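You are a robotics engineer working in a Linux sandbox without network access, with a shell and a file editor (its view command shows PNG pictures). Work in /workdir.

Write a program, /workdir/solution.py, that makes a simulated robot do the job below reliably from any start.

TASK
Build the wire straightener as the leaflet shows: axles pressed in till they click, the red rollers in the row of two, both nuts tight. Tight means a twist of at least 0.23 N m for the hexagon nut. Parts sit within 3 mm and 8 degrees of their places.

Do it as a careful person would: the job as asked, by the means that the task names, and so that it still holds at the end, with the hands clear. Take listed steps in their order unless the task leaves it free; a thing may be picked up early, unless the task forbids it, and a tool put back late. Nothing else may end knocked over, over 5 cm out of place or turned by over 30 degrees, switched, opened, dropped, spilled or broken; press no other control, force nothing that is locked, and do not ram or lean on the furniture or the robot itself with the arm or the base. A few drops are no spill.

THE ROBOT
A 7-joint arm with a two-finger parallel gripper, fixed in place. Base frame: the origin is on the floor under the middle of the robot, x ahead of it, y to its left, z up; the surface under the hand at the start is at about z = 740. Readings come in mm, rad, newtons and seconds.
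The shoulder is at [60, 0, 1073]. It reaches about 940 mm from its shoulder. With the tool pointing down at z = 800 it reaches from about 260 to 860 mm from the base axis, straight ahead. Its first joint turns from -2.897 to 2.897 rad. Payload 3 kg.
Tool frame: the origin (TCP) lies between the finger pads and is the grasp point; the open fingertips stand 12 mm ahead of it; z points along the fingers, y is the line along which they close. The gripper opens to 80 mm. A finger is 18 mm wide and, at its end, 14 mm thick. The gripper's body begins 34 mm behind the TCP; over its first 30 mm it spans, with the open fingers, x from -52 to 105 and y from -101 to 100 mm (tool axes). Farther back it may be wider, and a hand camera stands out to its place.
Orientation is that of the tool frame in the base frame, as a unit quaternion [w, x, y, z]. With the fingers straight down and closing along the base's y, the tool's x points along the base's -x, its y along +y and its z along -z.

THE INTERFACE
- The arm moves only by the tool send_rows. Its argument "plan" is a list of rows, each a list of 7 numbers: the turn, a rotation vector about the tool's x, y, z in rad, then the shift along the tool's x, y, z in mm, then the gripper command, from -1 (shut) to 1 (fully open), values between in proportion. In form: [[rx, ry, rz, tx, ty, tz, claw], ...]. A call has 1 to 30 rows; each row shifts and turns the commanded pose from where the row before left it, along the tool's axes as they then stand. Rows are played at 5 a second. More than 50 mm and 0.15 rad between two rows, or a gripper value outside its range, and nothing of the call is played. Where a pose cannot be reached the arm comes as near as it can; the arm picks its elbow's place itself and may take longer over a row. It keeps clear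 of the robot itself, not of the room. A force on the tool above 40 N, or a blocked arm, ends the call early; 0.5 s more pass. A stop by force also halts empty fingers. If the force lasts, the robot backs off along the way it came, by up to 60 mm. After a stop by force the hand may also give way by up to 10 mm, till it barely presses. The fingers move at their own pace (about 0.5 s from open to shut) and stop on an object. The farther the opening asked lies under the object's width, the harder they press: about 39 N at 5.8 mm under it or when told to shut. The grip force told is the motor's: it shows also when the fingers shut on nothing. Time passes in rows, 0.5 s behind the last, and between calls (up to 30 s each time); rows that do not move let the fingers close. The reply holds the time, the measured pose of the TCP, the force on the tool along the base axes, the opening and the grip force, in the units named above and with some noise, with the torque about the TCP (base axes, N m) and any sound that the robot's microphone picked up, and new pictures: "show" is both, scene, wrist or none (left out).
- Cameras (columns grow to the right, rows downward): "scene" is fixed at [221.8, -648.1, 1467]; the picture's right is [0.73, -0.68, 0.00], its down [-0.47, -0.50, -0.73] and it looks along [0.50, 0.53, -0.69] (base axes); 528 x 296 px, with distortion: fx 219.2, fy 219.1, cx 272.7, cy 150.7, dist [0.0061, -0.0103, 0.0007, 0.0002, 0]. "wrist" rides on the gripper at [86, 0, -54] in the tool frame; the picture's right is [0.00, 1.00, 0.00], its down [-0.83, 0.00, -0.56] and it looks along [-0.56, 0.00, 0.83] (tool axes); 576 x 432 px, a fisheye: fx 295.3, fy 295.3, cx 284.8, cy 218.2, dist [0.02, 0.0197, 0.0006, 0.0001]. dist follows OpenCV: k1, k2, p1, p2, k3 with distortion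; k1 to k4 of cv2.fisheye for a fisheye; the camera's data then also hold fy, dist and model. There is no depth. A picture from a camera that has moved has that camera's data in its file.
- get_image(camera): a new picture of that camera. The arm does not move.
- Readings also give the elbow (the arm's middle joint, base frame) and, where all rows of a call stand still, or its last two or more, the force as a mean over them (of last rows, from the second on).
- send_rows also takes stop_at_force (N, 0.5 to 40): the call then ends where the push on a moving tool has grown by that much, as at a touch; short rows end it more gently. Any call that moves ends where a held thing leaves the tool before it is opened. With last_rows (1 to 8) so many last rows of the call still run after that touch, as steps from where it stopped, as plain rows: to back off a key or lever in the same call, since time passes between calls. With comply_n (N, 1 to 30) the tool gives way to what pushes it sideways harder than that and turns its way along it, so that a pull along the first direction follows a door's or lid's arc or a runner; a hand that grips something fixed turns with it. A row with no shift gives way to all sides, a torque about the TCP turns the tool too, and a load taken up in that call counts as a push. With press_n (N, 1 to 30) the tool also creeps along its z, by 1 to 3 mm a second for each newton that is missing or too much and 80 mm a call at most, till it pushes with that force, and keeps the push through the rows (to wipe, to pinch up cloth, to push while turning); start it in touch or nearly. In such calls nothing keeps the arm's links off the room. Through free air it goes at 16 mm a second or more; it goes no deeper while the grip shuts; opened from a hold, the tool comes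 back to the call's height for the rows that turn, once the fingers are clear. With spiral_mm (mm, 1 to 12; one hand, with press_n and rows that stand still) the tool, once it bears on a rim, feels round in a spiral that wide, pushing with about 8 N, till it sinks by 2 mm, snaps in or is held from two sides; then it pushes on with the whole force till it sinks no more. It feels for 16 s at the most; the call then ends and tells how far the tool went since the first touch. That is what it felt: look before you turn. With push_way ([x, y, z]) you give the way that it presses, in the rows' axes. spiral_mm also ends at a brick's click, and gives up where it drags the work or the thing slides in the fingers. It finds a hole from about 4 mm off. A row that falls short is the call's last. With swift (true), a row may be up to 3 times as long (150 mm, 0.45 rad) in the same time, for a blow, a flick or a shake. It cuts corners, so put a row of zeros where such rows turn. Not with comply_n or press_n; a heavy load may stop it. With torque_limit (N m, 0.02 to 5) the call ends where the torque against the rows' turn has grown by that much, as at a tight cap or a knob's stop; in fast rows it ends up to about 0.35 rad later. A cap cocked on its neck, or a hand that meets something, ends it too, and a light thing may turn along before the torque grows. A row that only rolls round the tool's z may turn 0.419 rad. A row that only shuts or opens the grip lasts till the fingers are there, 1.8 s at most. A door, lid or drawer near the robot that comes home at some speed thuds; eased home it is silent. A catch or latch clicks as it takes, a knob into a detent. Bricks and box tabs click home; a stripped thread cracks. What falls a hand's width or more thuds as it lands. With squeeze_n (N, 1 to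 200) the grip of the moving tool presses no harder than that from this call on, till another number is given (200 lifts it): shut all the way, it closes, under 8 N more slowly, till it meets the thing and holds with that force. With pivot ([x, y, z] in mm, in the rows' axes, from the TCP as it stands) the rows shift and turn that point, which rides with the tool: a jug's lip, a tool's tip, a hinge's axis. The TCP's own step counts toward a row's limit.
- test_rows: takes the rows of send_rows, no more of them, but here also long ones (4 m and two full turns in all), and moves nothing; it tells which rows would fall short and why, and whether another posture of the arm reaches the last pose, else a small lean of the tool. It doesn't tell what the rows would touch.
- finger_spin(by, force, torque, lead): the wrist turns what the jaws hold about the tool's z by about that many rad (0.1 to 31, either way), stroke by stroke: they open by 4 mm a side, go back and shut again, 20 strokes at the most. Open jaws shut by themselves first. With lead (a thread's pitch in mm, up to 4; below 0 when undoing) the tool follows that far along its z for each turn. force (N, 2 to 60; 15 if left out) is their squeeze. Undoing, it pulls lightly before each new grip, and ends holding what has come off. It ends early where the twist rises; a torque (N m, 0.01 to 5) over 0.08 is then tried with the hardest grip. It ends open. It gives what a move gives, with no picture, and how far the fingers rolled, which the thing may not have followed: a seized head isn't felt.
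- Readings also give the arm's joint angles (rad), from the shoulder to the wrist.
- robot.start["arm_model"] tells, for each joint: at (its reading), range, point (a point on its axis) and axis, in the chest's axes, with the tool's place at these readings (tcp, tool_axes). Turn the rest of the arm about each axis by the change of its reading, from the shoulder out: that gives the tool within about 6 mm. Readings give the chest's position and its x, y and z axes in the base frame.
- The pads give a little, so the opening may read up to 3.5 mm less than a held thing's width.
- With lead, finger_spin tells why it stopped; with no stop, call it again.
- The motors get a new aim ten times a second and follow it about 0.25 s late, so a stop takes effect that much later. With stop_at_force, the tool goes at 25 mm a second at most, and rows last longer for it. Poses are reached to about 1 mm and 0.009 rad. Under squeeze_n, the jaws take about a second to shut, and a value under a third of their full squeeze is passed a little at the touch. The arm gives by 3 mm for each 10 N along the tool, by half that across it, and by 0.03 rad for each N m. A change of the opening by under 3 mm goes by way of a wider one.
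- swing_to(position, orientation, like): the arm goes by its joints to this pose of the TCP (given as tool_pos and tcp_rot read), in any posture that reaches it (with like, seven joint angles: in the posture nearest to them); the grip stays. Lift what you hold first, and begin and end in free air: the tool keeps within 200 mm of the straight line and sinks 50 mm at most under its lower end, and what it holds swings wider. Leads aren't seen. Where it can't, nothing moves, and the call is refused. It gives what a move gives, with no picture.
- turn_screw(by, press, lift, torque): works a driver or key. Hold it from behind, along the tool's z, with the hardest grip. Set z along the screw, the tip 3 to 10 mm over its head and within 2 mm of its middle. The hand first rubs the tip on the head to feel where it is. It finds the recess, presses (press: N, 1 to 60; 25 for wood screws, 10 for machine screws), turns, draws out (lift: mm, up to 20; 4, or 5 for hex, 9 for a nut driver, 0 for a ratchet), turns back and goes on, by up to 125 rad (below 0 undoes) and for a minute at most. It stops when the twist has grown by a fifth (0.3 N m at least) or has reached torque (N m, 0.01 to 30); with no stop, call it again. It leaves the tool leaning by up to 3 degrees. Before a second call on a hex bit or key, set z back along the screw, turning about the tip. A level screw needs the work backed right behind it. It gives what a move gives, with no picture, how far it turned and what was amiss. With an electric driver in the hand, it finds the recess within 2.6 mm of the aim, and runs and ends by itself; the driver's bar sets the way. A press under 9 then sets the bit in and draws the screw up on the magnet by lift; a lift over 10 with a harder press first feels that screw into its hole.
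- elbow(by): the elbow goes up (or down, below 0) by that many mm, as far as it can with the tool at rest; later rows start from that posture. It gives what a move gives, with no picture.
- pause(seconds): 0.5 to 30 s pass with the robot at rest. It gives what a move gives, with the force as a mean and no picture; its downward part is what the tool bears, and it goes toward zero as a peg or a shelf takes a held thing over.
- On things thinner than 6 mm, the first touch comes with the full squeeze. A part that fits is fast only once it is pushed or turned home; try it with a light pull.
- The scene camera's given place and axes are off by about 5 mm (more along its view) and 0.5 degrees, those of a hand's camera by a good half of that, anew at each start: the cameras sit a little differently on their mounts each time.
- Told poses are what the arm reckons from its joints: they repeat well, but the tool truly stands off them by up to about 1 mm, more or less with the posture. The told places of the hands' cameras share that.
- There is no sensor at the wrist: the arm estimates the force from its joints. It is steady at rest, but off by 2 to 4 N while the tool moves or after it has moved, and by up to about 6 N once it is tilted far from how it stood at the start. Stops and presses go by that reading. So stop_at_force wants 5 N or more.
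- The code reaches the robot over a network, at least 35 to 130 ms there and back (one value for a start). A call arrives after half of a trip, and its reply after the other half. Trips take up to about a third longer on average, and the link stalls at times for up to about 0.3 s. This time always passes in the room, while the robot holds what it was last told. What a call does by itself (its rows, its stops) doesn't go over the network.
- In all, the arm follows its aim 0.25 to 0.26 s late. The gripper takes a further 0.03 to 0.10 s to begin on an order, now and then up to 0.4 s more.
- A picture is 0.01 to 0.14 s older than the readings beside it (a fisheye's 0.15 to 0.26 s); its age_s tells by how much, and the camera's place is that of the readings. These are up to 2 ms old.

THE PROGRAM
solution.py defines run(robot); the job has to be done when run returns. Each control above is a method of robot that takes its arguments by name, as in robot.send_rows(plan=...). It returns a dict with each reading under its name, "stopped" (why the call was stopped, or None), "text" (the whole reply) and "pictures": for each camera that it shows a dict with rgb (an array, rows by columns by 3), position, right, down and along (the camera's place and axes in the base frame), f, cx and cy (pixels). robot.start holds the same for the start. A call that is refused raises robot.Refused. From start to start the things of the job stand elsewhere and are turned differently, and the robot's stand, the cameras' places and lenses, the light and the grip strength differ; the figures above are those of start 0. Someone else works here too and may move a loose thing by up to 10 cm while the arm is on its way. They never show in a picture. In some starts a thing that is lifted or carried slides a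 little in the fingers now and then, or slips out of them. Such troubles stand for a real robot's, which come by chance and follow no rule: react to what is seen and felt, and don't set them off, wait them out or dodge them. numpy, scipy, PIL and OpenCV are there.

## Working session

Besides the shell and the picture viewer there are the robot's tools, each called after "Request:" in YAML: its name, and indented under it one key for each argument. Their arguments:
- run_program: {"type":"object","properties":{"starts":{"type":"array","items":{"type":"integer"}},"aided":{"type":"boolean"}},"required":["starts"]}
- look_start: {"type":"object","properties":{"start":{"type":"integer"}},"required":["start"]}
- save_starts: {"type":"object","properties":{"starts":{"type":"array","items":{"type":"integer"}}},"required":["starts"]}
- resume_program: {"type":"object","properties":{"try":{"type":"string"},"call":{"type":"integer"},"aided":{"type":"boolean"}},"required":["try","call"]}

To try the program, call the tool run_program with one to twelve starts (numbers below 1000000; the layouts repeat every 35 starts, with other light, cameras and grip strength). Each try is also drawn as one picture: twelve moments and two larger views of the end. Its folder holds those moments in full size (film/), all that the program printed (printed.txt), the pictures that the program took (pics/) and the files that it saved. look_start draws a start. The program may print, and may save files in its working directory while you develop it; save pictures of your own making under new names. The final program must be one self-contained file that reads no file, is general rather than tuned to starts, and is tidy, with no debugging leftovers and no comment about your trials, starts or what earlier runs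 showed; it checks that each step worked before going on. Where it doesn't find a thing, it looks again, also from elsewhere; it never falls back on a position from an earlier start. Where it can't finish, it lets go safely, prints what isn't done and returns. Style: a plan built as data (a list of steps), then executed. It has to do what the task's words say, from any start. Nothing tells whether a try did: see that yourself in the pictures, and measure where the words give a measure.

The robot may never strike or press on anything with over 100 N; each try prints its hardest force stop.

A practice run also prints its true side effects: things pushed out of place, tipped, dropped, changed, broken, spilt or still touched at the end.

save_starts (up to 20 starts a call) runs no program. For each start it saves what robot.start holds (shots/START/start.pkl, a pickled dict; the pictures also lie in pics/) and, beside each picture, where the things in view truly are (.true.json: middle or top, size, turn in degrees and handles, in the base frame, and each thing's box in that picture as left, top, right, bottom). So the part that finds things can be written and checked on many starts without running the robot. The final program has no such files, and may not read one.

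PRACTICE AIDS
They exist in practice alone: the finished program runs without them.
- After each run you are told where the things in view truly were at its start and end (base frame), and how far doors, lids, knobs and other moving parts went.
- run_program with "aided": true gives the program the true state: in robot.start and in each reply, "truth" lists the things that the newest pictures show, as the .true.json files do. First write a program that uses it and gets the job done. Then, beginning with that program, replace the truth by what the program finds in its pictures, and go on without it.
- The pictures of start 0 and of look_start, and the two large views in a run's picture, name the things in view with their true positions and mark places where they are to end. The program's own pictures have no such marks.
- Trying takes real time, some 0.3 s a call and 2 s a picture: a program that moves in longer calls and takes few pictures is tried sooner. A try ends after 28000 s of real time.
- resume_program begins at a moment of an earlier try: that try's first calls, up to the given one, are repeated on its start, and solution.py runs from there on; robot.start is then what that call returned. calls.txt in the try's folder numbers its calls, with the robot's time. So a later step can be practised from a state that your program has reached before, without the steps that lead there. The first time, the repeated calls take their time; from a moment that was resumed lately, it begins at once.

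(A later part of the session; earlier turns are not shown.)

```bash
cd /workdir; cat mk.sh; wc -l src/*; cat src/60_build*
```

```text
#!/bin/bash
cd /workdir; python3 - "$@" <<'P'
import glob,sys
s='\n\n'.join(open(f).read() for f in sorted(glob.glob('src/*.py')))
for f in sys.argv[1:]: s+=open(f'dev/{f}.py').read()
open('solution.py','w').write(s); compile(s,'solution.py','exec'); print(len(s.splitlines()),'lines')
P
   35 src/10_core.py
   50 src/12_kinds.py
  155 src/15_geometry.py
  116 src/20_view.py
  228 src/30_fit.py
  114 src/35_find.py
  204 src/40_scene.py
  177 src/45_hand.py
  148 src/50_arm.py
  536 src/60_build.py
 1763 total
# Building

HOVER, HIGH = 900.0, 1045.0
CALM = 22.0
SEAT_SLACK = 4.5
SIXTH = np.pi / 3


def eye(az, radius, lean):
    """The pose that puts the camera high over the bench at that bearing and distance."""
    pose = Pose(heading(az) * radius + 1130 * UP, az, lean)
    pose = pose.shifted(-pose.R @ [86, 0, -54])
    return pose.shifted(-heading(az) * max(apart(pose.p - 210 * pose.R[:, 2], SHOULDER) - 715, 0))


class Builder:
    def __init__(self, robot):
        self.arm = Arm(robot)
        self.scene = Scene()
        self.surveys = 0
        self.searches = 0
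        self.set_back = False

    @property
    def cruise(self):
        """The height at which the hand, and what it holds, pass over the parts and the studs."""
        hold = self.arm.hold
        if not hold:
            return 920.0
        return STUD_TOP + 22 + (hold.part.foot[2] if hold.straight else 85)

    @property
    def pace(self):
        return CALM if self.arm.hold else 45.0

    def rise(self, z):
        if self.arm.p[2] < z - 2:
            self.arm.go(self.arm.aim.at(z), step=min(self.pace, 30))

    def travel(self, pose):
        """Over the parts to the pose, drawing the hand in where something tall is in the way."""
        arm = self.arm
        self.rise(self.cruise)
        way = [pose.at(max(self.cruise, pose.p[2]))]
        tall = self.scene.fixtures[self.scene.fixtures[:, 2] > STUD_TOP]
        gaps = [clearance(on, 80, tall) for on in [arm.aim, *arm.path(way)]]
        if min(gaps) < min(30, gaps[0] - 3, gaps[-1] - 3):
            radius = min(np.hypot(*arm.p[:2]), np.hypot(*pose.p[:2]), 520)
            way[:0] = [end._replace(p=heading(azimuth(end.p)) * radius + end.p[2] * UP) for end in (arm.aim, way[0])]
        arm.go(*way, pose, step=self.pace)

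    def look(self, pose):
        self.travel(pose)
        self.arm.raise_elbow()
        return self.arm.look()

    def choose(self, options):
        """The first of the options whose pose the arm can reach from above."""
        for option in options[:24]:
            if self.arm.reaches(option.pose.at(max(self.cruise, option.pose.p[2])), option.pose):
                return option
        return None

    def spot_bed(self):
        """The bed's rough place, seen from the nearest bearing or else from others."""
        self.rise(HIGH)
        for az in sorted(np.arange(-1.5, 1.6, 0.75), key=lambda az: abs(az - azimuth(self.arm.p))):
            ground = Map([self.look(eye(az, 540, 0.45))], heading(az) * 540, 330, 4.0)
            bed, score = ground.slab(ground.share("blue", BED_TOP), BED_SIZE)
            if score > 0.7:
                return bed
        raise Setback("the bed is not to be seen")

    def prepare(self):
        """Finds the bed, corrects the camera's mount on it, and surveys the bench."""
        bed = self.spot_bed()
        az, over = azimuth(bed), at_height(bed, 950)
        self.travel(Pose(at_height(bed, HIGH), az))
        poses = [Pose(over, az), Pose(over, az + 1.5), Pose(over + heading(az) * 50, az, 0.5),
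                 Pose(over - heading(az) * 90 - 20 * UP, az, -0.2), Pose(over, az - 1.5)]
        values, support = calibrate([self.look(pose) for pose in poses], bed)
        if support < 0.65:
            raise Setback("the views of the bed disagree")
        self.scene.bed, self.arm.mount = Frame(*values[:3]), values[3:]
        self.survey()

    def survey(self):
        """Looks over the whole bench, each time from somewhat different places."""
        shift = (0, 1, -1)[self.surveys % 3]
        self.surveys += 1
        az = azimuth(self.scene.bed) + 0.12 * shift
        self.rise(self.cruise)
        self.arm.grip(80)
        inner = 440 + 40 * shift
        poses = [eye(az + by, inner, 0.5) for by in (0, -0.4, -0.8)]
        poses += [eye(az + by, 660, 0.3) for by in (-0.7, -0.35, 0, 0.35, 0.7)]
        poses += [eye(az + by, inner, 0.5) for by in (0.8, 0.4)]
        self.travel(poses[0])
        self.arm.unwind()
        self.scene.read([self.look(pose) for pose in poses])

    def ways_to_take(self, part, others, least=2.5):
        return ranked(grasps(part), self.scene.around(part, others), least)

    def plan_grasp(self, parts):
        """A part and the way to take it: fallen parts come first, then those that are easiest."""
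        scene = self.scene
        plans = [(part, options) for part in parts for options in [self.ways_to_take(part, scene.loose)] if options]
        plans.sort(key=lambda plan: (scene.in_doubt(plan[0]), plan[0].axis[2] > 0.9, plan[1][0].cost))
        for part, options in plans:
            option = self.choose(options)
            if option:
                return part, option
        return None

    def plan_clearing(self, parts):
        """A standing part that keeps the hand from one of these, and the way to take it."""
        movable = [part for part in self.scene.loose if part.upright and part.kind in (*ROUND, SPANNER)]
        for part in parts:
            def blockers(option):
                return [other for other in movable
                        if other is not part and clearance(option.pose, option.opening, other.points) < 5]

            options = self.ways_to_take(part, [other for other in self.scene.loose if other not in movable])
            option = self.choose(sorted(options, key=lambda option: option.cost + 60 * len(blockers(option))))
            plan = option and self.plan_grasp(blockers(option))
            if plan:
                return plan
        return None

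    def plan_shifting(self, parts):
        """A fallen part, the stroke that soonest rolls or drags it into reach, and the fingertips' pose on it."""
        scene = self.scene
        ways = [(part, quarter) for part in parts if not part.upright for quarter in range(4)]
        for distance in range(15, 300, 15):
            for part, quarter in list(ways):
                way = heading(part.place.yaw + quarter * np.pi / 2)
                moved = Part(part.kind, part.foot + distance * way, part.R)
                cloud = scene.around(moved, [other for other in scene.loose if other is not part])
                if moved.place.covers([part.kind.height - 8, 2 * part.kind.radius - 2], cloud).any():
                    ways.remove((part, quarter))
                elif ranked(grasps(moved), cloud, least=6):
                    ways.remove((part, quarter))
                    stroke = way * (22 if quarter % 2 else min(distance, 60))
                    cloud = scene.around(part, scene.loose)
                    option = self.choose(ranked(touches(part, way), np.vstack([cloud, cloud - stroke]), least=1.5))
                    if option:
                        return part, stroke, option.pose
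        return None

    def plan_uncovering(self, kind):
        """The way to take the spanner off its rest, if searches for a part have been in vain: it may lie under it."""
        self.searches += 1
        plan = self.searches > 2 and self.plan_grasp([part for part in self.scene.spanner if self.scene.on_rest(part)])
        if not plan:
            raise Setback(f"no {kind.name} is to be seen within reach")
        return plan

    def inspect(self, part, grasp):
        """Looks at the part from two sides, and notes exactly where it is."""
        above = grasp._replace(lean=float(np.clip(grasp.lean, -0.5, 0.3)))
        distance = (max(HOVER, grasp.p[2] + 90) - grasp.p[2]) / np.cos(above.lean)
        above = above.shifted(-distance * above.R[:, 2])
        asides = [above.shifted(30 * UP + side * above.R[:, 1]) for side in (50, -50)]
        aside = max(asides, key=lambda pose: min(clearance(pose, 80, self.scene.fixtures), 30)
                    - 0.01 * apart(pose.p, self.arm.p))
        views = [self.look(aside)]
        self.arm.go(above)
        views.append(self.arm.look())
        found, support = locate(views, part, self.scene.known)
        if support < 0.45:
            self.scene.doubted.append(part)
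            raise Setback(f"the {part.kind.name} is not where it seemed to be")
        if found.upright and found.kind in (RED, SILVER):
            found = right_way_up(views, found)
        part.foot, part.R = found.foot, found.R

    def approach(self, pose, part, opening):
        """Brings the fingers down to just over the part."""
        arm = self.arm
        arm.grip(opening)
        above = pose.shifted(max(part.points[:, 2].max() + 14 - lowest(pose), 0) * UP)
        if abs(pose.yaw - arm.yaw) + abs(pose.lean - arm.aim.lean) > 0.3 or apart(pose.p, arm.p) > 15:
            self.travel(pose.at(self.cruise))
        arm.go(pose.at(max(arm.p[2], above.p[2])), above, step=CALM)

    def shift(self, part, stroke, pose):
        """Moves a fallen part by one stroke of the fingertips; across its length it rolls half as far."""
        arm = self.arm
        self.approach(pose, part, 0)
        arm.move(pose.shifted(-4 * UP), step=3, stop_at_force=6)
        arm.go(arm.aim.shifted(-1.5 * UP))
        arm.move(arm.aim.shifted(stroke), step=3, stop_at_force=15)
        arm.go(arm.aim.shifted(6 * UP), step=2)
        gone = (arm.p - pose.p) * [1, 1, 0]
        part.foot = part.foot + (gone + part.axis * (gone @ part.axis)) / 2
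        self.rise(self.cruise)
        arm.grip(80)
        self.inspect(part, pose.shifted(gone))

    def close_on(self, part, option):
        """Lowers the fingers round the part by feel, and closes them on it."""
        arm = self.arm
        _, grasp, opening, hold = option
        self.approach(grasp, part, opening)
        arm.move(grasp, step=10, stop_at_force=9)
        if arm.p[2] > grasp.p[2] + 2.5:
            self.scene.doubted.append(part)
            raise Setback(f"the hand met something on its way to the {part.kind.name}")
        arm.grip(0)
        if abs(arm.opening - hold.width + 0.3) > 2.2:
            arm.grip(opening)
            self.scene.doubted.append(part)
            raise Setback(f"the fingers did not close on the {part.kind.name}")
        hold.part.foot += (grasp.p - arm.p) @ grasp.R * [1, 0, 1]
        arm.hold = hold

    def pick(self, part, option):
        """Takes a loose part; False if a close look shows that the hand has no room."""
        self.inspect(part, option.pose)
        plan = self.plan_grasp([part])
        if plan:
            self.close_on(*plan)
            self.scene.loose.remove(part)
        return bool(plan)

    def follow_hold(self, view):
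        """Corrects how the part sits in the fingers."""
        arm = self.arm
        if arm.hold.kind not in (NUT, SPANNER):
            found, support = fit_held(view, arm.held)
            if support > 0.4:
                arm.hold = Hold(found, arm.p, arm.R)

    def plan_parking(self):
        """A free spot for the held part, from which it is easy to take again, and the pose for it."""
        hold, scene = self.arm.hold, self.scene
        cloud = scene.cloud(scene.loose, PLAN)
        things = cKDTree(cloud[:, :2])
        reach = np.linalg.norm(scene.room - SHOULDER[:2], axis=1)
        worth = np.minimum(things.query(scene.room)[0], 125) - np.maximum(np.abs(reach - 550) - 150, 0)
        worth -= 0.04 * np.linalg.norm(scene.room - self.arm.p[:2], axis=1)
        for spot in scene.room[np.argsort(-worth)[:900:30]]:
            around, options = near(cloud, spot), []
            for yaw in yaws_round(spot, 0, np.pi / 6):
                pose = hold.resting(spot, yaw)
                part = hold.at(pose.p, pose.R)
                if things.query(part.points[:, :2])[0].min() > 15:
                    again = [Option(0, pose, 0)] if part.upright else ranked(grasps(part), around)
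                    options += [Option(option.cost, pose, hold.width + 14) for option in again[:1]]
            option = self.choose(ranked(options, around)[:4])
            if option:
                return spot, option.pose
        raise Setback(f"there is no room to put the {hold.kind.name} down")

    def set_down(self, pose, floor):
        """Lowers the held part onto that floor by feel, and lets go."""
        arm = self.arm
        arm.go(pose.at(self.cruise), pose.shifted(15 * UP), step=CALM)
        arm.move(pose.shifted(-5 * UP), step=3, stop_at_force=6)
        part = arm.held
        arm.release(arm.hold.width + 16)
        rested = (Part.standing if part.upright else Part.lying)(part.kind, part.place, floor)
        self.scene.loose.append(rested.reversed() if part.inverted else rested)
        self.rise(self.cruise)

    def park(self):
        """Puts the held part down on the bench."""
        self.rise(self.cruise)
        spot, pose = self.plan_parking()
        self.follow_hold(self.look(pose.at(self.cruise)))
        self.set_down(self.arm.hold.resting(spot, pose.yaw), TABLE)

    def ways_at(self, target, options):
        """Those of the options at the target's place that keep clear of all beside it, the best first."""
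        cloud = near(self.scene.cloud(self.scene.loose), target.foot)
        beside = np.linalg.norm(cloud[:, :2] - target.foot[:2], axis=1) > 13
        return ranked(options, cloud[beside & (cloud[:, 2] > target.floor + 1)], least=0.5)

    def seat_options(self, target):
        """The poses in which the hand can hold its part where the target is."""
        hold = self.arm.hold
        turns = (hold.yaw_for(target.place.yaw), 2 * np.pi) if hold.kind in FLAT else ()
        yaws = yaws_round(target.foot, *turns)
        return self.ways_at(target, [Option(0, hold.pose(target.foot, yaw), hold.width + 12) for yaw in yaws])

    def line_up(self, step):
        """Brings the part over its seat and looks at both; returns the tool's pose on the seat."""
        arm, kind = self.arm, step.kind
        option = self.choose(self.seat_options(self.scene.seated(step)))
        if not option:
            raise Setback(f"the hand cannot bring the {kind.name} to its seat")
        view = self.look(option.pose.at(self.cruise))
        self.follow_hold(view)
        if not self.scene.follow_bed([view.without([arm.held])]):
            raise Setback("the bed is no longer where it was")
        if not arm.hold.straight:
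            raise Setback(f"the {kind.name} has turned in the fingers")
        seat = min((option.pose for option in self.seat_options(self.scene.seated(step))),
                   key=lambda pose: abs(pose.yaw - option.pose.yaw), default=option.pose)
        arm.go(seat.at(self.cruise), step=CALM)
        arm.go(seat.shifted((kind.mouth + 5 - kind.seat) * UP), step=CALM)
        return seat

    def lower(self, end):
        """Lowers the part to the pose by feel, seeking the way in if it stops short; True if it got there."""
        arm = self.arm
        for _ in range(3):
            arm.move(end._replace(p=at_height(arm.aim.p, end.p[2] - 2.5)), step=5, stop_at_force=8)
            if arm.p[2] < end.p[2] + SEAT_SLACK:
                return True
            before = arm.p[2]
            arm.press(8, spiral_mm=5)
            if arm.p[2] > before - 2:
                break
        return arm.p[2] < end.p[2] + SEAT_SLACK

    def press_home(self):
        """Presses an axle in till it clicks; without a click, a light pull has to show that it is fast."""
        arm = self.arm
        for force in (22, 28):
            arm.press(force)
            if arm.clicked:
                return True
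        arm.press(2)
        return not arm.move(arm.aim.shifted(10 * UP), step=2, stop_at_force=13)

    def send_home(self, step, seat):
        """Seats the held part and lets go; False if it stops short, or is an axle that has to be turned over."""
        arm, kind = self.arm, step.kind
        arm.clicked = False
        if not self.lower(seat.shifted(kind.thread * UP)):
            return False
        if kind is AXLE and not self.press_home():
            self.rise(self.cruise)
            arm.hold = Hold(arm.held.reversed(), arm.p, arm.R)
            return False
        if kind not in (AXLE, NUT):
            arm.press(10)
            if abs(arm.p[2] - seat.p[2]) > SEAT_SLACK:
                return False
        arm.release(arm.hold.width + 12)
        self.scene.done.append(step)
        self.searches = 0
        return True

    def mount(self, step):
        """Fits the held part; False if it has to be set down and taken anew first."""
        for _ in range(3):
            if not self.arm.hold.straight:
                return False
            if self.send_home(step, self.line_up(step)):
                return True
        raise Setback(f"the {step.kind.name} did not go home")

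    def try_seat(self, step):
        """Feels whether a part that was lost over its seat has dropped onto it, and if so sends it home."""
        arm, scene = self.arm, self.scene
        part = scene.seated(step)
        part.foot[2] += step.kind.thread
        options = [option._replace(opening=max(option.opening, 44)) for option in grasps(part) if option.hold.straight]
        option = self.choose(self.ways_at(part, options))
        if option and scene.follow_bed([self.look(option.pose.at(self.cruise)).without([part])]):
            with suppress(Setback):
                self.close_on(part, option)
        if arm.hold and not self.send_home(step, arm.hold.pose(scene.seated(step).foot, arm.aim.yaw)):
            self.park()

    def swing_room(self, nut, centre):
        """Goes to the nut; returns the yaws, whole sixths of a turn apart, between which the hand can turn it."""
        arm = self.arm
        options = self.ways_at(nut, [Option(0, Pose(centre, yaw), 40) for yaw in yaws_round(centre, arm.yaw, SIXTH)])
        if np.linalg.norm(arm.p - centre) > 25:
            option = self.choose(options)
            if not option:
                raise Setback("the hand cannot come at the nut")
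            self.approach(option.pose, nut, 40)
        clear = np.array([option.pose.yaw for option in options])
        clear = clear[np.abs(clear - azimuth(centre - SHOULDER) - 0.75) < 2.7]
        first = last = arm.aim.yaw
        for way in (1, -1) * 5:
            yaw = (first if way > 0 else last) + way * SIXTH
            if np.any(np.abs(clear - yaw) < 0.1) and arm.reaches(arm.aim._replace(yaw=yaw)):
                first, last = max(first, yaw), min(last, yaw)
        return first, min(last, first - SIXTH)

    def screw_down(self, step):
        """Turns the nut on, stroke by stroke, till its corners force the hardest grip open, and tightens it."""
        arm, nut = self.arm, self.scene.seated(step)
        centre, flats = nut.foot + 13.7 * UP, 2 * NUT.radius
        arm.grip(40)
        first, last = self.swing_room(nut, centre)

        def note_centre():
            centre[:2] += arm.R[:2, 1] * ((arm.p - centre) @ arm.R[:, 1])

        def take_anew():
            arm.grip(40)
            arm.go(Pose(centre, arm.aim.yaw))
            arm.roll(first - arm.aim.yaw)
            arm.go(Pose(centre, first))
            arm.grip(0)
            if abs(arm.opening - 2 * STUD.radius) < 2:
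                self.scene.done.remove(step)
            if arm.opening < 2 * NUT.radius - 2:
                raise Setback("the fingers did not close on the nut")
            note_centre()

        forced = 0
        for _ in range(int(90 / (first - last))):
            take_anew()
            flats, openings = min(flats, arm.opening), []
            for angle in (last - first + SIXTH / 2, -SIXTH / 2):
                arm.roll(angle)
                openings.append(arm.opening)
            note_centre()
            forced = forced + 1 if max(openings) > flats + 0.9 else 0
            if forced == 2:
                take_anew()
                return self.tighten()
        raise Setback("the nut does not get tight")

    def tighten(self):
        """Feels for the nut's flats and slowly twists on from them, bearing down; more often with a weak grip."""
        arm = self.arm
        felt = []
        for _ in range(15):
            arm.roll(-SIXTH / 15)
            felt.append((arm.opening, arm.aim))
        _, square = min(felt, key=lambda entry: entry[0])
        twists = int(np.clip((46 - arm.reply["finger_force"]) / 3, 2, 8))
        for twist in range(twists):
            arm.release(30)
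            arm.go(square._replace(yaw=square.yaw - 0.035 * twist))
            arm.grip(0)
            arm.press(25)
            arm.roll(-0.3, turn=0.012, press_n=25)
            arm.press(2)
        arm.release(40)

    def make_room(self):
        """Moves those parts aside that the build would shut in."""
        for _ in range(6):
            parts = [part for part in self.scene.loose if self.scene.shut_in(part)]
            plan = self.plan_grasp(parts) or self.plan_clearing(parts)
            if not plan:
                return
            if self.pick(*plan):
                self.park()

    def fit(self, step):
        """Takes a part, if need be freeing it or setting it or others down on the way, and mounts it."""
        for _ in range(30):
            parts = [part for part in self.scene.loose if part.kind is step.kind]
            plan = self.plan_grasp(parts) or self.plan_clearing(parts)
            stroke = not plan and self.plan_shifting(parts)
            if stroke:
                self.shift(*stroke)
                continue
            if not plan:
                self.scene.doubted += parts
            if self.pick(*(plan or self.plan_uncovering(step.kind))):
                if self.arm.hold.kind is step.kind and self.mount(step):
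                    return
                self.park()
        raise Setback(f"no good hold was found on the {step.kind.name}")

    def carry_out(self, step):
        if step not in self.scene.done:
            self.fit(step)
        if step.kind is NUT:
            self.screw_down(step)

    def put_back(self):
        """Lays the spanner on its rest again, if it had to be moved."""
        scene = self.scene
        if scene.rest is None or any(map(scene.on_rest, scene.spanner)):
            return
        plan = self.plan_grasp(scene.spanner)
        if not plan or not self.pick(*plan):
            raise Setback("the spanner is not to be seen within reach")
        option = self.choose(self.seat_options(Part.standing(SPANNER, scene.rest, REST_TOP)))
        if not option:
            raise Setback("the hand cannot bring the spanner to its rest")
        self.travel(option.pose.at(self.cruise))
        self.set_down(option.pose, REST_TOP)
        self.inspect(scene.spanner[0], option.pose)

    def recover(self):
        """Frees the hand, tries the seat if that is where things went wrong, and looks round."""
        scene = self.scene
        if scene.bed is None:
            return
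        at_hand = [step for step in PLAN[len(scene.done):][:1] if apart(self.arm.p, scene.seated(step).foot) < 30]
        if self.arm.hold:
            self.park()
        for step in at_hand:
            self.try_seat(step)
        self.survey()

    def attempt(self, action, tries):
        """Does the action, taking stock anew after each setback; False if it keeps failing."""
        for _ in range(tries):
            try:
                if self.set_back:
                    self.recover()
                action()
                self.set_back = False
                return True
            except Setback as setback:
                self.set_back = True
                print(f"Setback: {setback}")
        return False

    def withdraw(self):
        """Puts down what the hand still holds, and takes the hand clear."""
        try:
            if self.arm.hold:
                self.park()
            self.rise(self.cruise)
            self.travel(eye(azimuth(self.arm.p), 440, 0.5))
        except Setback as setback:
            print(f"The hand could not withdraw: {setback}")


def run(robot):
    builder, left = Builder(robot), list(PLAN)
    if builder.attempt(builder.prepare, tries=3):
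        builder.attempt(builder.make_room, tries=4)
        while left and builder.attempt(partial(builder.carry_out, left[0]), tries=10):
            del left[0]
        if not builder.attempt(builder.put_back, tries=4):
            print("Not done: the spanner is not back on its rest")
    for step in left:
        print(f"Not done: {step.kind.name} at {step.seat} on the bed")
    builder.withdraw()
```

```bash
cd /workdir; cat src/50_arm*; cat tmp/lg.py
```

```text
# Moving

class Setback(Exception):
    """A step went wrong, but may work at another try."""


class Arm:
    """Moves the tool along arcs round the base, and keeps track of its aim and of what it holds."""

    def __init__(self, robot):
        self.robot = robot
        self.mount = np.zeros(6)
        self.bench = None
        self.claw = 1.0
        self.hold = None
        self.clicked = False
        self._read(robot.start)
        self._adopt()

    def _read(self, reply):
        self.reply = reply
        w, x, y, z = reply["tcp_rot"]
        self.p = np.array(reply["tool_pos"], float)
        self.R = Rotation.from_quat([x, y, z, w]).as_matrix()
        self.joints = reply["joint angles"]
        wound = azimuth(self.p - SHOULDER) - self.joints[6] - self.joints[4] * np.cos(self.joints[5])
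        self.yaw = wound + wrap(azimuth(self.R[:, 1]) - np.pi / 2 - wound)
        self.opening = reply["opening"]
        self.clicked |= "snap" in reply["text"]

    def _adopt(self):
        """Takes the measured pose for the commanded one."""
        self.aim = Pose(self.p, self.yaw, float(np.arctan2(self.R[2, 0], -self.R[2, 2])))
        self._aim_R = self.R

    def _send(self, rows, end=None, **options):
        """Plays the rows, which lead to the pose if one is given; True if no stop came in between."""
        try:
            self._read(self.robot.send_rows(plan=rows, **options))
        except self.robot.Refused as refusal:
            raise Setback(f"a move was refused: {refusal}")
        stopped = self.reply["stopped"]
        if stopped or "press_n" in options or self._gap(end or self.aim) > 8:
            self._adopt()
        elif end:
            error = Rotation.from_matrix(end.R.T @ self.R).as_rotvec()
            self.aim = end.shifted(0.25 * (self.p - end.p))
            self._aim_R = end.R @ Rotation.from_rotvec(0.25 * error).as_matrix()
        if self.hold and self.opening < self.hold.width - 6:
            name = self.hold.kind.name
            self.release(80)
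            raise Setback(f"the {name} slipped out of the fingers")
        return not stopped

    def _gap(self, pose):
        return np.linalg.norm(pose.p - self.p) + 100 * np.linalg.norm(pose.R - self.R)

    def path(self, poses, step=45.0, turn=0.13):
        """The poses on the way through these, at most a step and a turn apart."""
        def polar(pose):
            return np.array([np.hypot(*pose.p[:2]), azimuth(pose.p), pose.p[2], pose.yaw, pose.lean])

        way = []
        for start, end in zip([self.aim, *poses], poses):
            a, b = polar(start), polar(end)
            d = b - a
            length = np.linalg.norm([d[0], d[1] * max(a[0], b[0]), d[2]])
            count = int(max(length / step, np.hypot(d[3], d[4]) / turn)) + 1
            way += [Pose(heading(az) * r + z * UP, yaw, lean)
                    for r, az, z, yaw, lean in np.linspace(a, b, count + 1)[1:]]
        return way

    def _rows(self, way):
        rows, p, R = [], self.aim.p, self._aim_R
        for pose in way:
            spin = Rotation.from_matrix(R.T @ pose.R).as_rotvec()
            rows.append([*spin.tolist(), *(R.T @ (pose.p - p)).tolist(), self.claw])
            p, R = pose.p, pose.R
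        return rows

    def reaches(self, *poses):
        try:
            reply = self.robot.test_rows(plan=self._rows(self.path(poses, 150, 0.45)))
        except self.robot.Refused:
            return False
        return "would fall short" not in reply

    def move(self, *poses, step=45.0, turn=0.13, **options):
        """Goes through the poses; True if no stop came in between."""
        way = self.path(poses, step, turn)
        legs = [way[k:k + 30] for k in range(0, len(way), 30)]
        return all(self._send(self._rows(leg), leg[-1], **options) for leg in legs)

    def go(self, *poses, **options):
        if not self.move(*poses, **options):
            raise Setback(self.reply["stopped"])

    def roll(self, angle, turn=0.4, **options):
        """Turns the upright tool about its own axis, anticlockwise as seen from above; True unless stopped."""
        count = int(abs(angle) / turn) + 1
        rows = [[0.0, 0.0, -angle / count, 0.0, 0.0, 0.0, self.claw]] * count
        return self._send(rows, self.aim._replace(yaw=self.aim.yaw + angle), **options)

    def raise_elbow(self):
        """Undoes the elbow's creeping to one side; only with the arm leaning out does that unwind the shoulder."""
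        if 0.3 < abs(self.joints[2]) < 2 and self.joints[1] > 0.25 and self.joints[3] < 2.15:
            aim = self.aim
            with suppress(self.robot.Refused):
                self._read(self.robot.elbow(by=150))
            self._adopt()
            self.move(aim)

    def unwind(self):
        """Swings the arm back into its plain posture if the shoulder has wound up; it needs free air."""
        if abs(self.joints[2]) > 1.2:
            plain = [azimuth(self.p - SHOULDER), 0.0, 0.0, 2.1, 0.0, 1.5, 0.0]
            here = dict(position=self.p.tolist(), orientation=self.reply["tcp_rot"])
            with suppress(self.robot.Refused):
                self._read(self.robot.swing_to(**here, like=plain))
            self._adopt()

    def rest(self, rows=1, **options):
        return self._send([[0.0] * 6 + [self.claw]] * rows, **options)

    def grip(self, opening):
        """Sets the fingers; a stop by force halts them, but also eases the hand off, so they get a second go."""
        self.claw = float(np.clip(opening / 40 - 1, -1, 1))
        if not self.rest():
            self.rest()

    def release(self, opening):
        self.hold = None
        self.grip(opening)

    def press(self, force, **options):
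        """Pushes straight down with that force."""
        self.rest(6, press_n=force, push_way=(-UP @ self.R).tolist(), **options)

    def look(self):
        self.rest(show="wrist")
        view = View(self.reply["pictures"]["wrist"], self.p, self.R, self.opening, self.mount, self.bench)
        if self.bench is None:
            self.bench = view.bench
        return view

    @property
    def held(self):
        return self.hold.at(self.p, self.R)
import sys,re
# lg.py run from to [filter]
run=sys.argv[1];a=int(sys.argv[2]);b=int(sys.argv[3]);pat=sys.argv[4] if len(sys.argv)>4 else None
n=0
for l in open(f'/workdir/runs/{run}/log.txt'):
    m=re.match(r'\s+#(\d+)',l)
    if m: n=int(m[1])
    if not a<=n<=b: continue
    if pat:
        if not re.search(pat,l): continue
    elif re.search(r'survey|^peaks|^match|look<_look|travel<|rise<(?!.*stopped)',l): continue
    l=re.sub(r'<\w+<\w+','',l); l=l.replace("the commanded pose now lies on the row's line, as far along as the tool got",'').replace('; the commanded pose is now the measured one','').replace('stop_at_force','saf')
    l=re.sub(r"(plan_grasp|plan_clearing|plan_rolling) .* -> ",r"\1 ",l); l=re.sub(r"^read .*?(\S+ \S*@\S*ax0).*",r"read \1",l)
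    print(l.strip()[:210])
```

```bash
cd /workdir; cat dev/inj.py; grep -n "SETBACK\|INJ\|Setback" runs/035_start75/log.txt | head -30; tail -n 5 runs/035_start75/log.txt | cut -c1-200
```

```text
# ---- dev fault injection
import os as _os, re as _re
_START = int((_re.findall(r'start(\d+)', _os.getcwd()) or [0])[-1])
_INJ = dict({70: {0: 'low', 5: 'high', 18: 'low'}, 71: {1: 'high', 10: 'low', 'screw': 18}, 72: {6: 'low', 12: 'high', 18: 'plate'},
        73: {11: 'high', 15: 'low', 17: 'low'}, 74: {2: 'mid', 17: 'high', 19: 'high'}, 75: {'flip': 'red', 'screw': 19},
        76: {'flip': 'steel', 18: 'plate'}, 77: {3: 'high', 9: 'high', 18: 'high'}, 78: {13: 'low', 17: 'high', 19: 'plate'},
        79: {4: 'low', 16: 'high', 'screw': 18}}.get(_START, {}))
print('inject', _START, _INJ)
_lu = Builder.line_up
def _line_up(self, step):
    seat = _lu(self, step); arm = self.arm
    how = _INJ.pop(len(self.scene.done), None)
    if how:
        if how == 'high': arm.go(arm.aim.at(self.cruise))
        if how == 'mid': arm.go(arm.aim.shifted(40 * UP))
        if how == 'plate':
            arm.go(arm.aim.shifted(15 * UP))
            to = self.scene.bed.world([np.sign(step.seat[0]) * 85, -12], 0)
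            arm.go(arm.aim._replace(p=at_height(to, arm.aim.p[2]))); arm.go(arm.aim.at(866))
        arm.release(80)
        raise Setback(f'INJECT {step.kind.name} {how}')
    return seat
Builder.line_up = _line_up
_roll = Arm.roll; _R = [0]
def _r(self, *a, **k):
    if _INJ.get('screw') == len(_B[0].scene.done) - 1:
        _R[0] += 1
        if _R[0] == (11 if _START != 79 else 40):
            del _INJ['screw']; raise Setback('INJECT screw')
    return _roll(self, *a, **k)
Arm.roll = _r
_rw = right_way_up
def right_way_up(views, roller):
    r = _rw(views, roller)
    if _INJ.get('flip') == roller.kind.colour:
        del _INJ['flip']; print('INJECT flip', _N[0]); _FLIP.append(1); return r.reversed()
    return r
_FLIP = []
_pg = Builder.plan_grasp
def _plan_grasp(self, parts):
    odd = [p for p in parts if _FLIP and p.kind in (RED, SILVER) and p.axis[2] < 0.9]
    return _pg(self, odd or parts)
for _n in ('try_seat', 'send_home'): _spy(Builder, _n)
988:SETBACK INJECT screw
990:SETBACK stopped in row 3: the force on the tool passed its limit at 40 N (the readings are from after the stop); the commanded pose is now the measured one
992:SETBACK stopped in row 2: the held thing left the tool; the commanded pose is now the measured one
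  #876 t1373.5 grip<release<tighten n1  p[598.0, -199.1, 853.6] F[0.3, 0.9, 2.1] Mz0.03 o30.4 g0.1 q3+0.1 q7-2.2 stopped in row 1: the force on the tool passed its limit at 40 N (the readings are from
  #877 t1374.5 grip<release<tighten n1  p[598.0, -199.1, 853.6] F[0.0, 1.1, 1.3] Mz0.04 o40.3 g0.1 q3+0.1 q7-2.2 
carry_out [ [nut [128 0]]] -> None  
  #878 t1375.7 rise<withdraw<run n3  p[597.5, -199.6, 920.4] F[1.1, -1.8, -0.2] Mz0.07 o40.3 g0.1 q3+0.2 q7-2.2 
  #879 t1380.0 travel<withdraw<run n19  p[465.1, -155.2, 1041.5] F[0.0, -0.7, 1.3] Mz0.03 o40.3 g0.0 q3+0.0 q7-0.0 
```

```bash
cd /workdir; python3 tmp/lg.py 035_start70 180 420 "SETBACK|^read|plan_|fit_lying|locate|INJ" | head -60; echo; python3 tmp/lg.py 035_start71 0 2100 "SETBACK|INJ" | head -60
```

```text
plan_grasp [bronze liner@(380.3,296.3,0.0) [6.73 Pose([380.3, 296.3, 800.0],0.79,0.00) 38.00 Hold(bronze liner,[0.0, 0.0, 60.0],-0.000)]]  cpu3.2
plan_grasp [bronze liner@(379.9,298.6,0.0) [6.72 Pose([379.9, 298.6, 800.0],0.79,0.00) 38.00 Hold(bronze liner,[0.0, 0.0, 60.0],-0.000)]]
SETBACK INJECT bronze liner high
SETBACK the fingers did not close on the bronze liner
read [ [V222 V224 V226 V230 V234 V236 V238 V240 V242 V244]] -> None [top plate@(381.3,-14.7,91.5) red roller@(444.3,-503.7,0.0) red roller@(546.3,-423.7,0.0) silver roller@(608.3,-217.7,0.0) silver roller@(476.
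plan_grasp [bronze liner@(326.3,170.3,0.0) [6.73 Pose([326.3, 170.3, 800.0],0.52,0.00) 38.00 Hold(bronze liner,[0.0, 0.0, 60.0],-0.000)]]  cpu5.2
plan_grasp [bronze liner@(327.8,170.7,0.0) [6.73 Pose([327.8, 170.7, 800.0],0.52,0.00) 38.00 Hold(bronze liner,[0.0, 0.0, 60.0],-0.000)]]
plan_grasp [bronze liner@(712.3,430.3,0.0) [22.99 Pose([712.3, 430.3, 812.0],0.52,0.00) 38.00 Hold(bronze liner,[0.0, 0.0, 72.0],-0.000)]]  cpu5.1
plan_grasp [bronze liner@(712.4,430.8,0.0) [23.16 Pose([712.4, 430.8, 812.0],0.52,0.00) 38.00 Hold(bronze liner,[0.0, 0.0, 72.0],-0.000)]]
plan_grasp [bronze liner@(612.3,160.3,0.0) [30.15 Pose([612.3, 160.3, 812.0],1.57,0.00) 38.00 Hold(bronze liner,[0.0, 0.0, 72.0],-0.000)]]  cpu4.5
SETBACK the bronze liner is not where it seemed to be
fit_lying [[V311 V309 V317] bronze liner@(600.3,140.3,67.9)ax-0.079] -> [bronze liner@(603.2,140.2,59.5)ax-0.079 0.68]
read [ [V297 V299 V301 V305 V307 V309 V311 V313 V315 V317]] -> None [top plate@(381.3,-14.7,91.5) red roller@(546.3,-423.7,0.0) red roller@(444.3,-503.7,0.0) silver roller@(608.3,-217.7,0.0) silver roller@(476.
plan_grasp [bronze liner@(624.3,132.3,0.0) [7.40 Pose([624.3, 132.3, 800.0],-0.26,0.00) 38.00 Hold(bronze liner,[0.0, 0.0, 60.0],-0.000)]]  cpu4.1
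plan_grasp [bronze liner@(622.3,136.4,0.0) [7.42 Pose([622.3, 136.4, 800.0],-0.26,0.00) 38.00 Hold(bronze liner,[0.0, 0.0, 60.0],-0.000)]]
plan_grasp [bronze liner@(603.2,140.2,59.5)ax-0.079 [161.32 Pose([603.2, 140.2, 753.0],3.93,0.00) 38.00 Hold(bronze liner,[-37.88, -0.0, -3.0],1.650)]]  cpu3.5
fit_lying [[V344 V342] bronze liner@(603.2,140.2,59.5)ax-0.079] -> [bronze liner@(596.6,146.4,91.9)ax-0.079 0.72]
plan_grasp None
plan_grasp [bronze liner@(708.3,262.3,0.0) [72.54 Pose([708.3, 262.3, 812.0],-0.26,-0.10) 28.00 Hold(bronze liner,[7.19, 0.0, 71.64],-0.100)]]  cpu3.3
plan_grasp [bronze liner@(708.6,260.9,0.0) [75.86 Pose([708.6, 260.9, 812.0],-0.26,-0.10) 28.00 Hold(bronze liner,[7.19, 0.0, 71.64],-0.100)]]  cpu2.3
plan_grasp None
plan_clearing None
plan_shifting [ [bronze liner@(596.6,146.4,91.9)ax-0.079]] -> None  cpu21.4
SETBACK no bronze liner is to be seen within reach
fit_lying [[V384 V386 V372] bronze liner@(598.3,142.3,90.5)ax-0.079] -> [bronze liner@(600.2,149.6,83.7)ax-0.079 0.73]
read [ [V372 V374 V376 V380 V382 V384 V386 V388 V390 V392]] -> None [top plate@(381.3,-14.7,91.5) red roller@(546.3,-423.7,0.0) red roller@(446.3,-503.7,0.0) silver roller@(608.3,-217.7,0.0) silver roller@(650.
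plan_grasp None
plan_clearing None
plan_shifting [ [bronze liner@(600.2,149.6,83.7)ax-0.079]] -> None  cpu7.4
SETBACK no bronze liner is to be seen within reach
fit_lying [[V412 V414 V418] bronze liner@(598.3,144.3,90.5)ax-0.079] -> [bronze liner@(601.2,148.3,82.2)ax-0.079 0.72]
read [ [V396 V398 V400 V404 V408 V410 V412 V414 V416 V418]] -> None [top plate@(381.3,-14.7,91.5) red roller@(546.3,-423.7,0.0) red roller@(444.3,-503.7,0.0) silver roller@(608.3,-217.7,0.0) silver roller@(476.
plan_grasp None
plan_clearing None
plan_shifting [ [bronze liner@(601.2,148.3,82.2)ax-0.079]] -> None  cpu5.8
plan_grasp [spanner@(348.8,-334.0,92.5)z754 [7.67 Pose([348.8, -334.0, 766.8],-1.53,0.00) 34.60 Hold(spanner,[0.0, 0.0, 12.8],-0.000)]]

SETBACK INJECT axle high
SETBACK the fingers did not close on the axle
SETBACK the axle slipped out of the fingers
SETBACK the axle is not where it seemed to be
SETBACK a move was refused: row 1 steps farther than a row can; nothing moved
SETBACK the axle is not where it seemed to be
SETBACK the axle slipped out of the fingers
SETBACK stopped in row 21: the force on the tool passed its limit at 40 N (the readings are from after the stop)
SETBACK the axle slipped out of the fingers
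SETBACK the axle slipped out of the fingers
SETBACK the axle slipped out of the fingers
SETBACK the axle slipped out of the fingers
SETBACK the axle slipped out of the fingers
```

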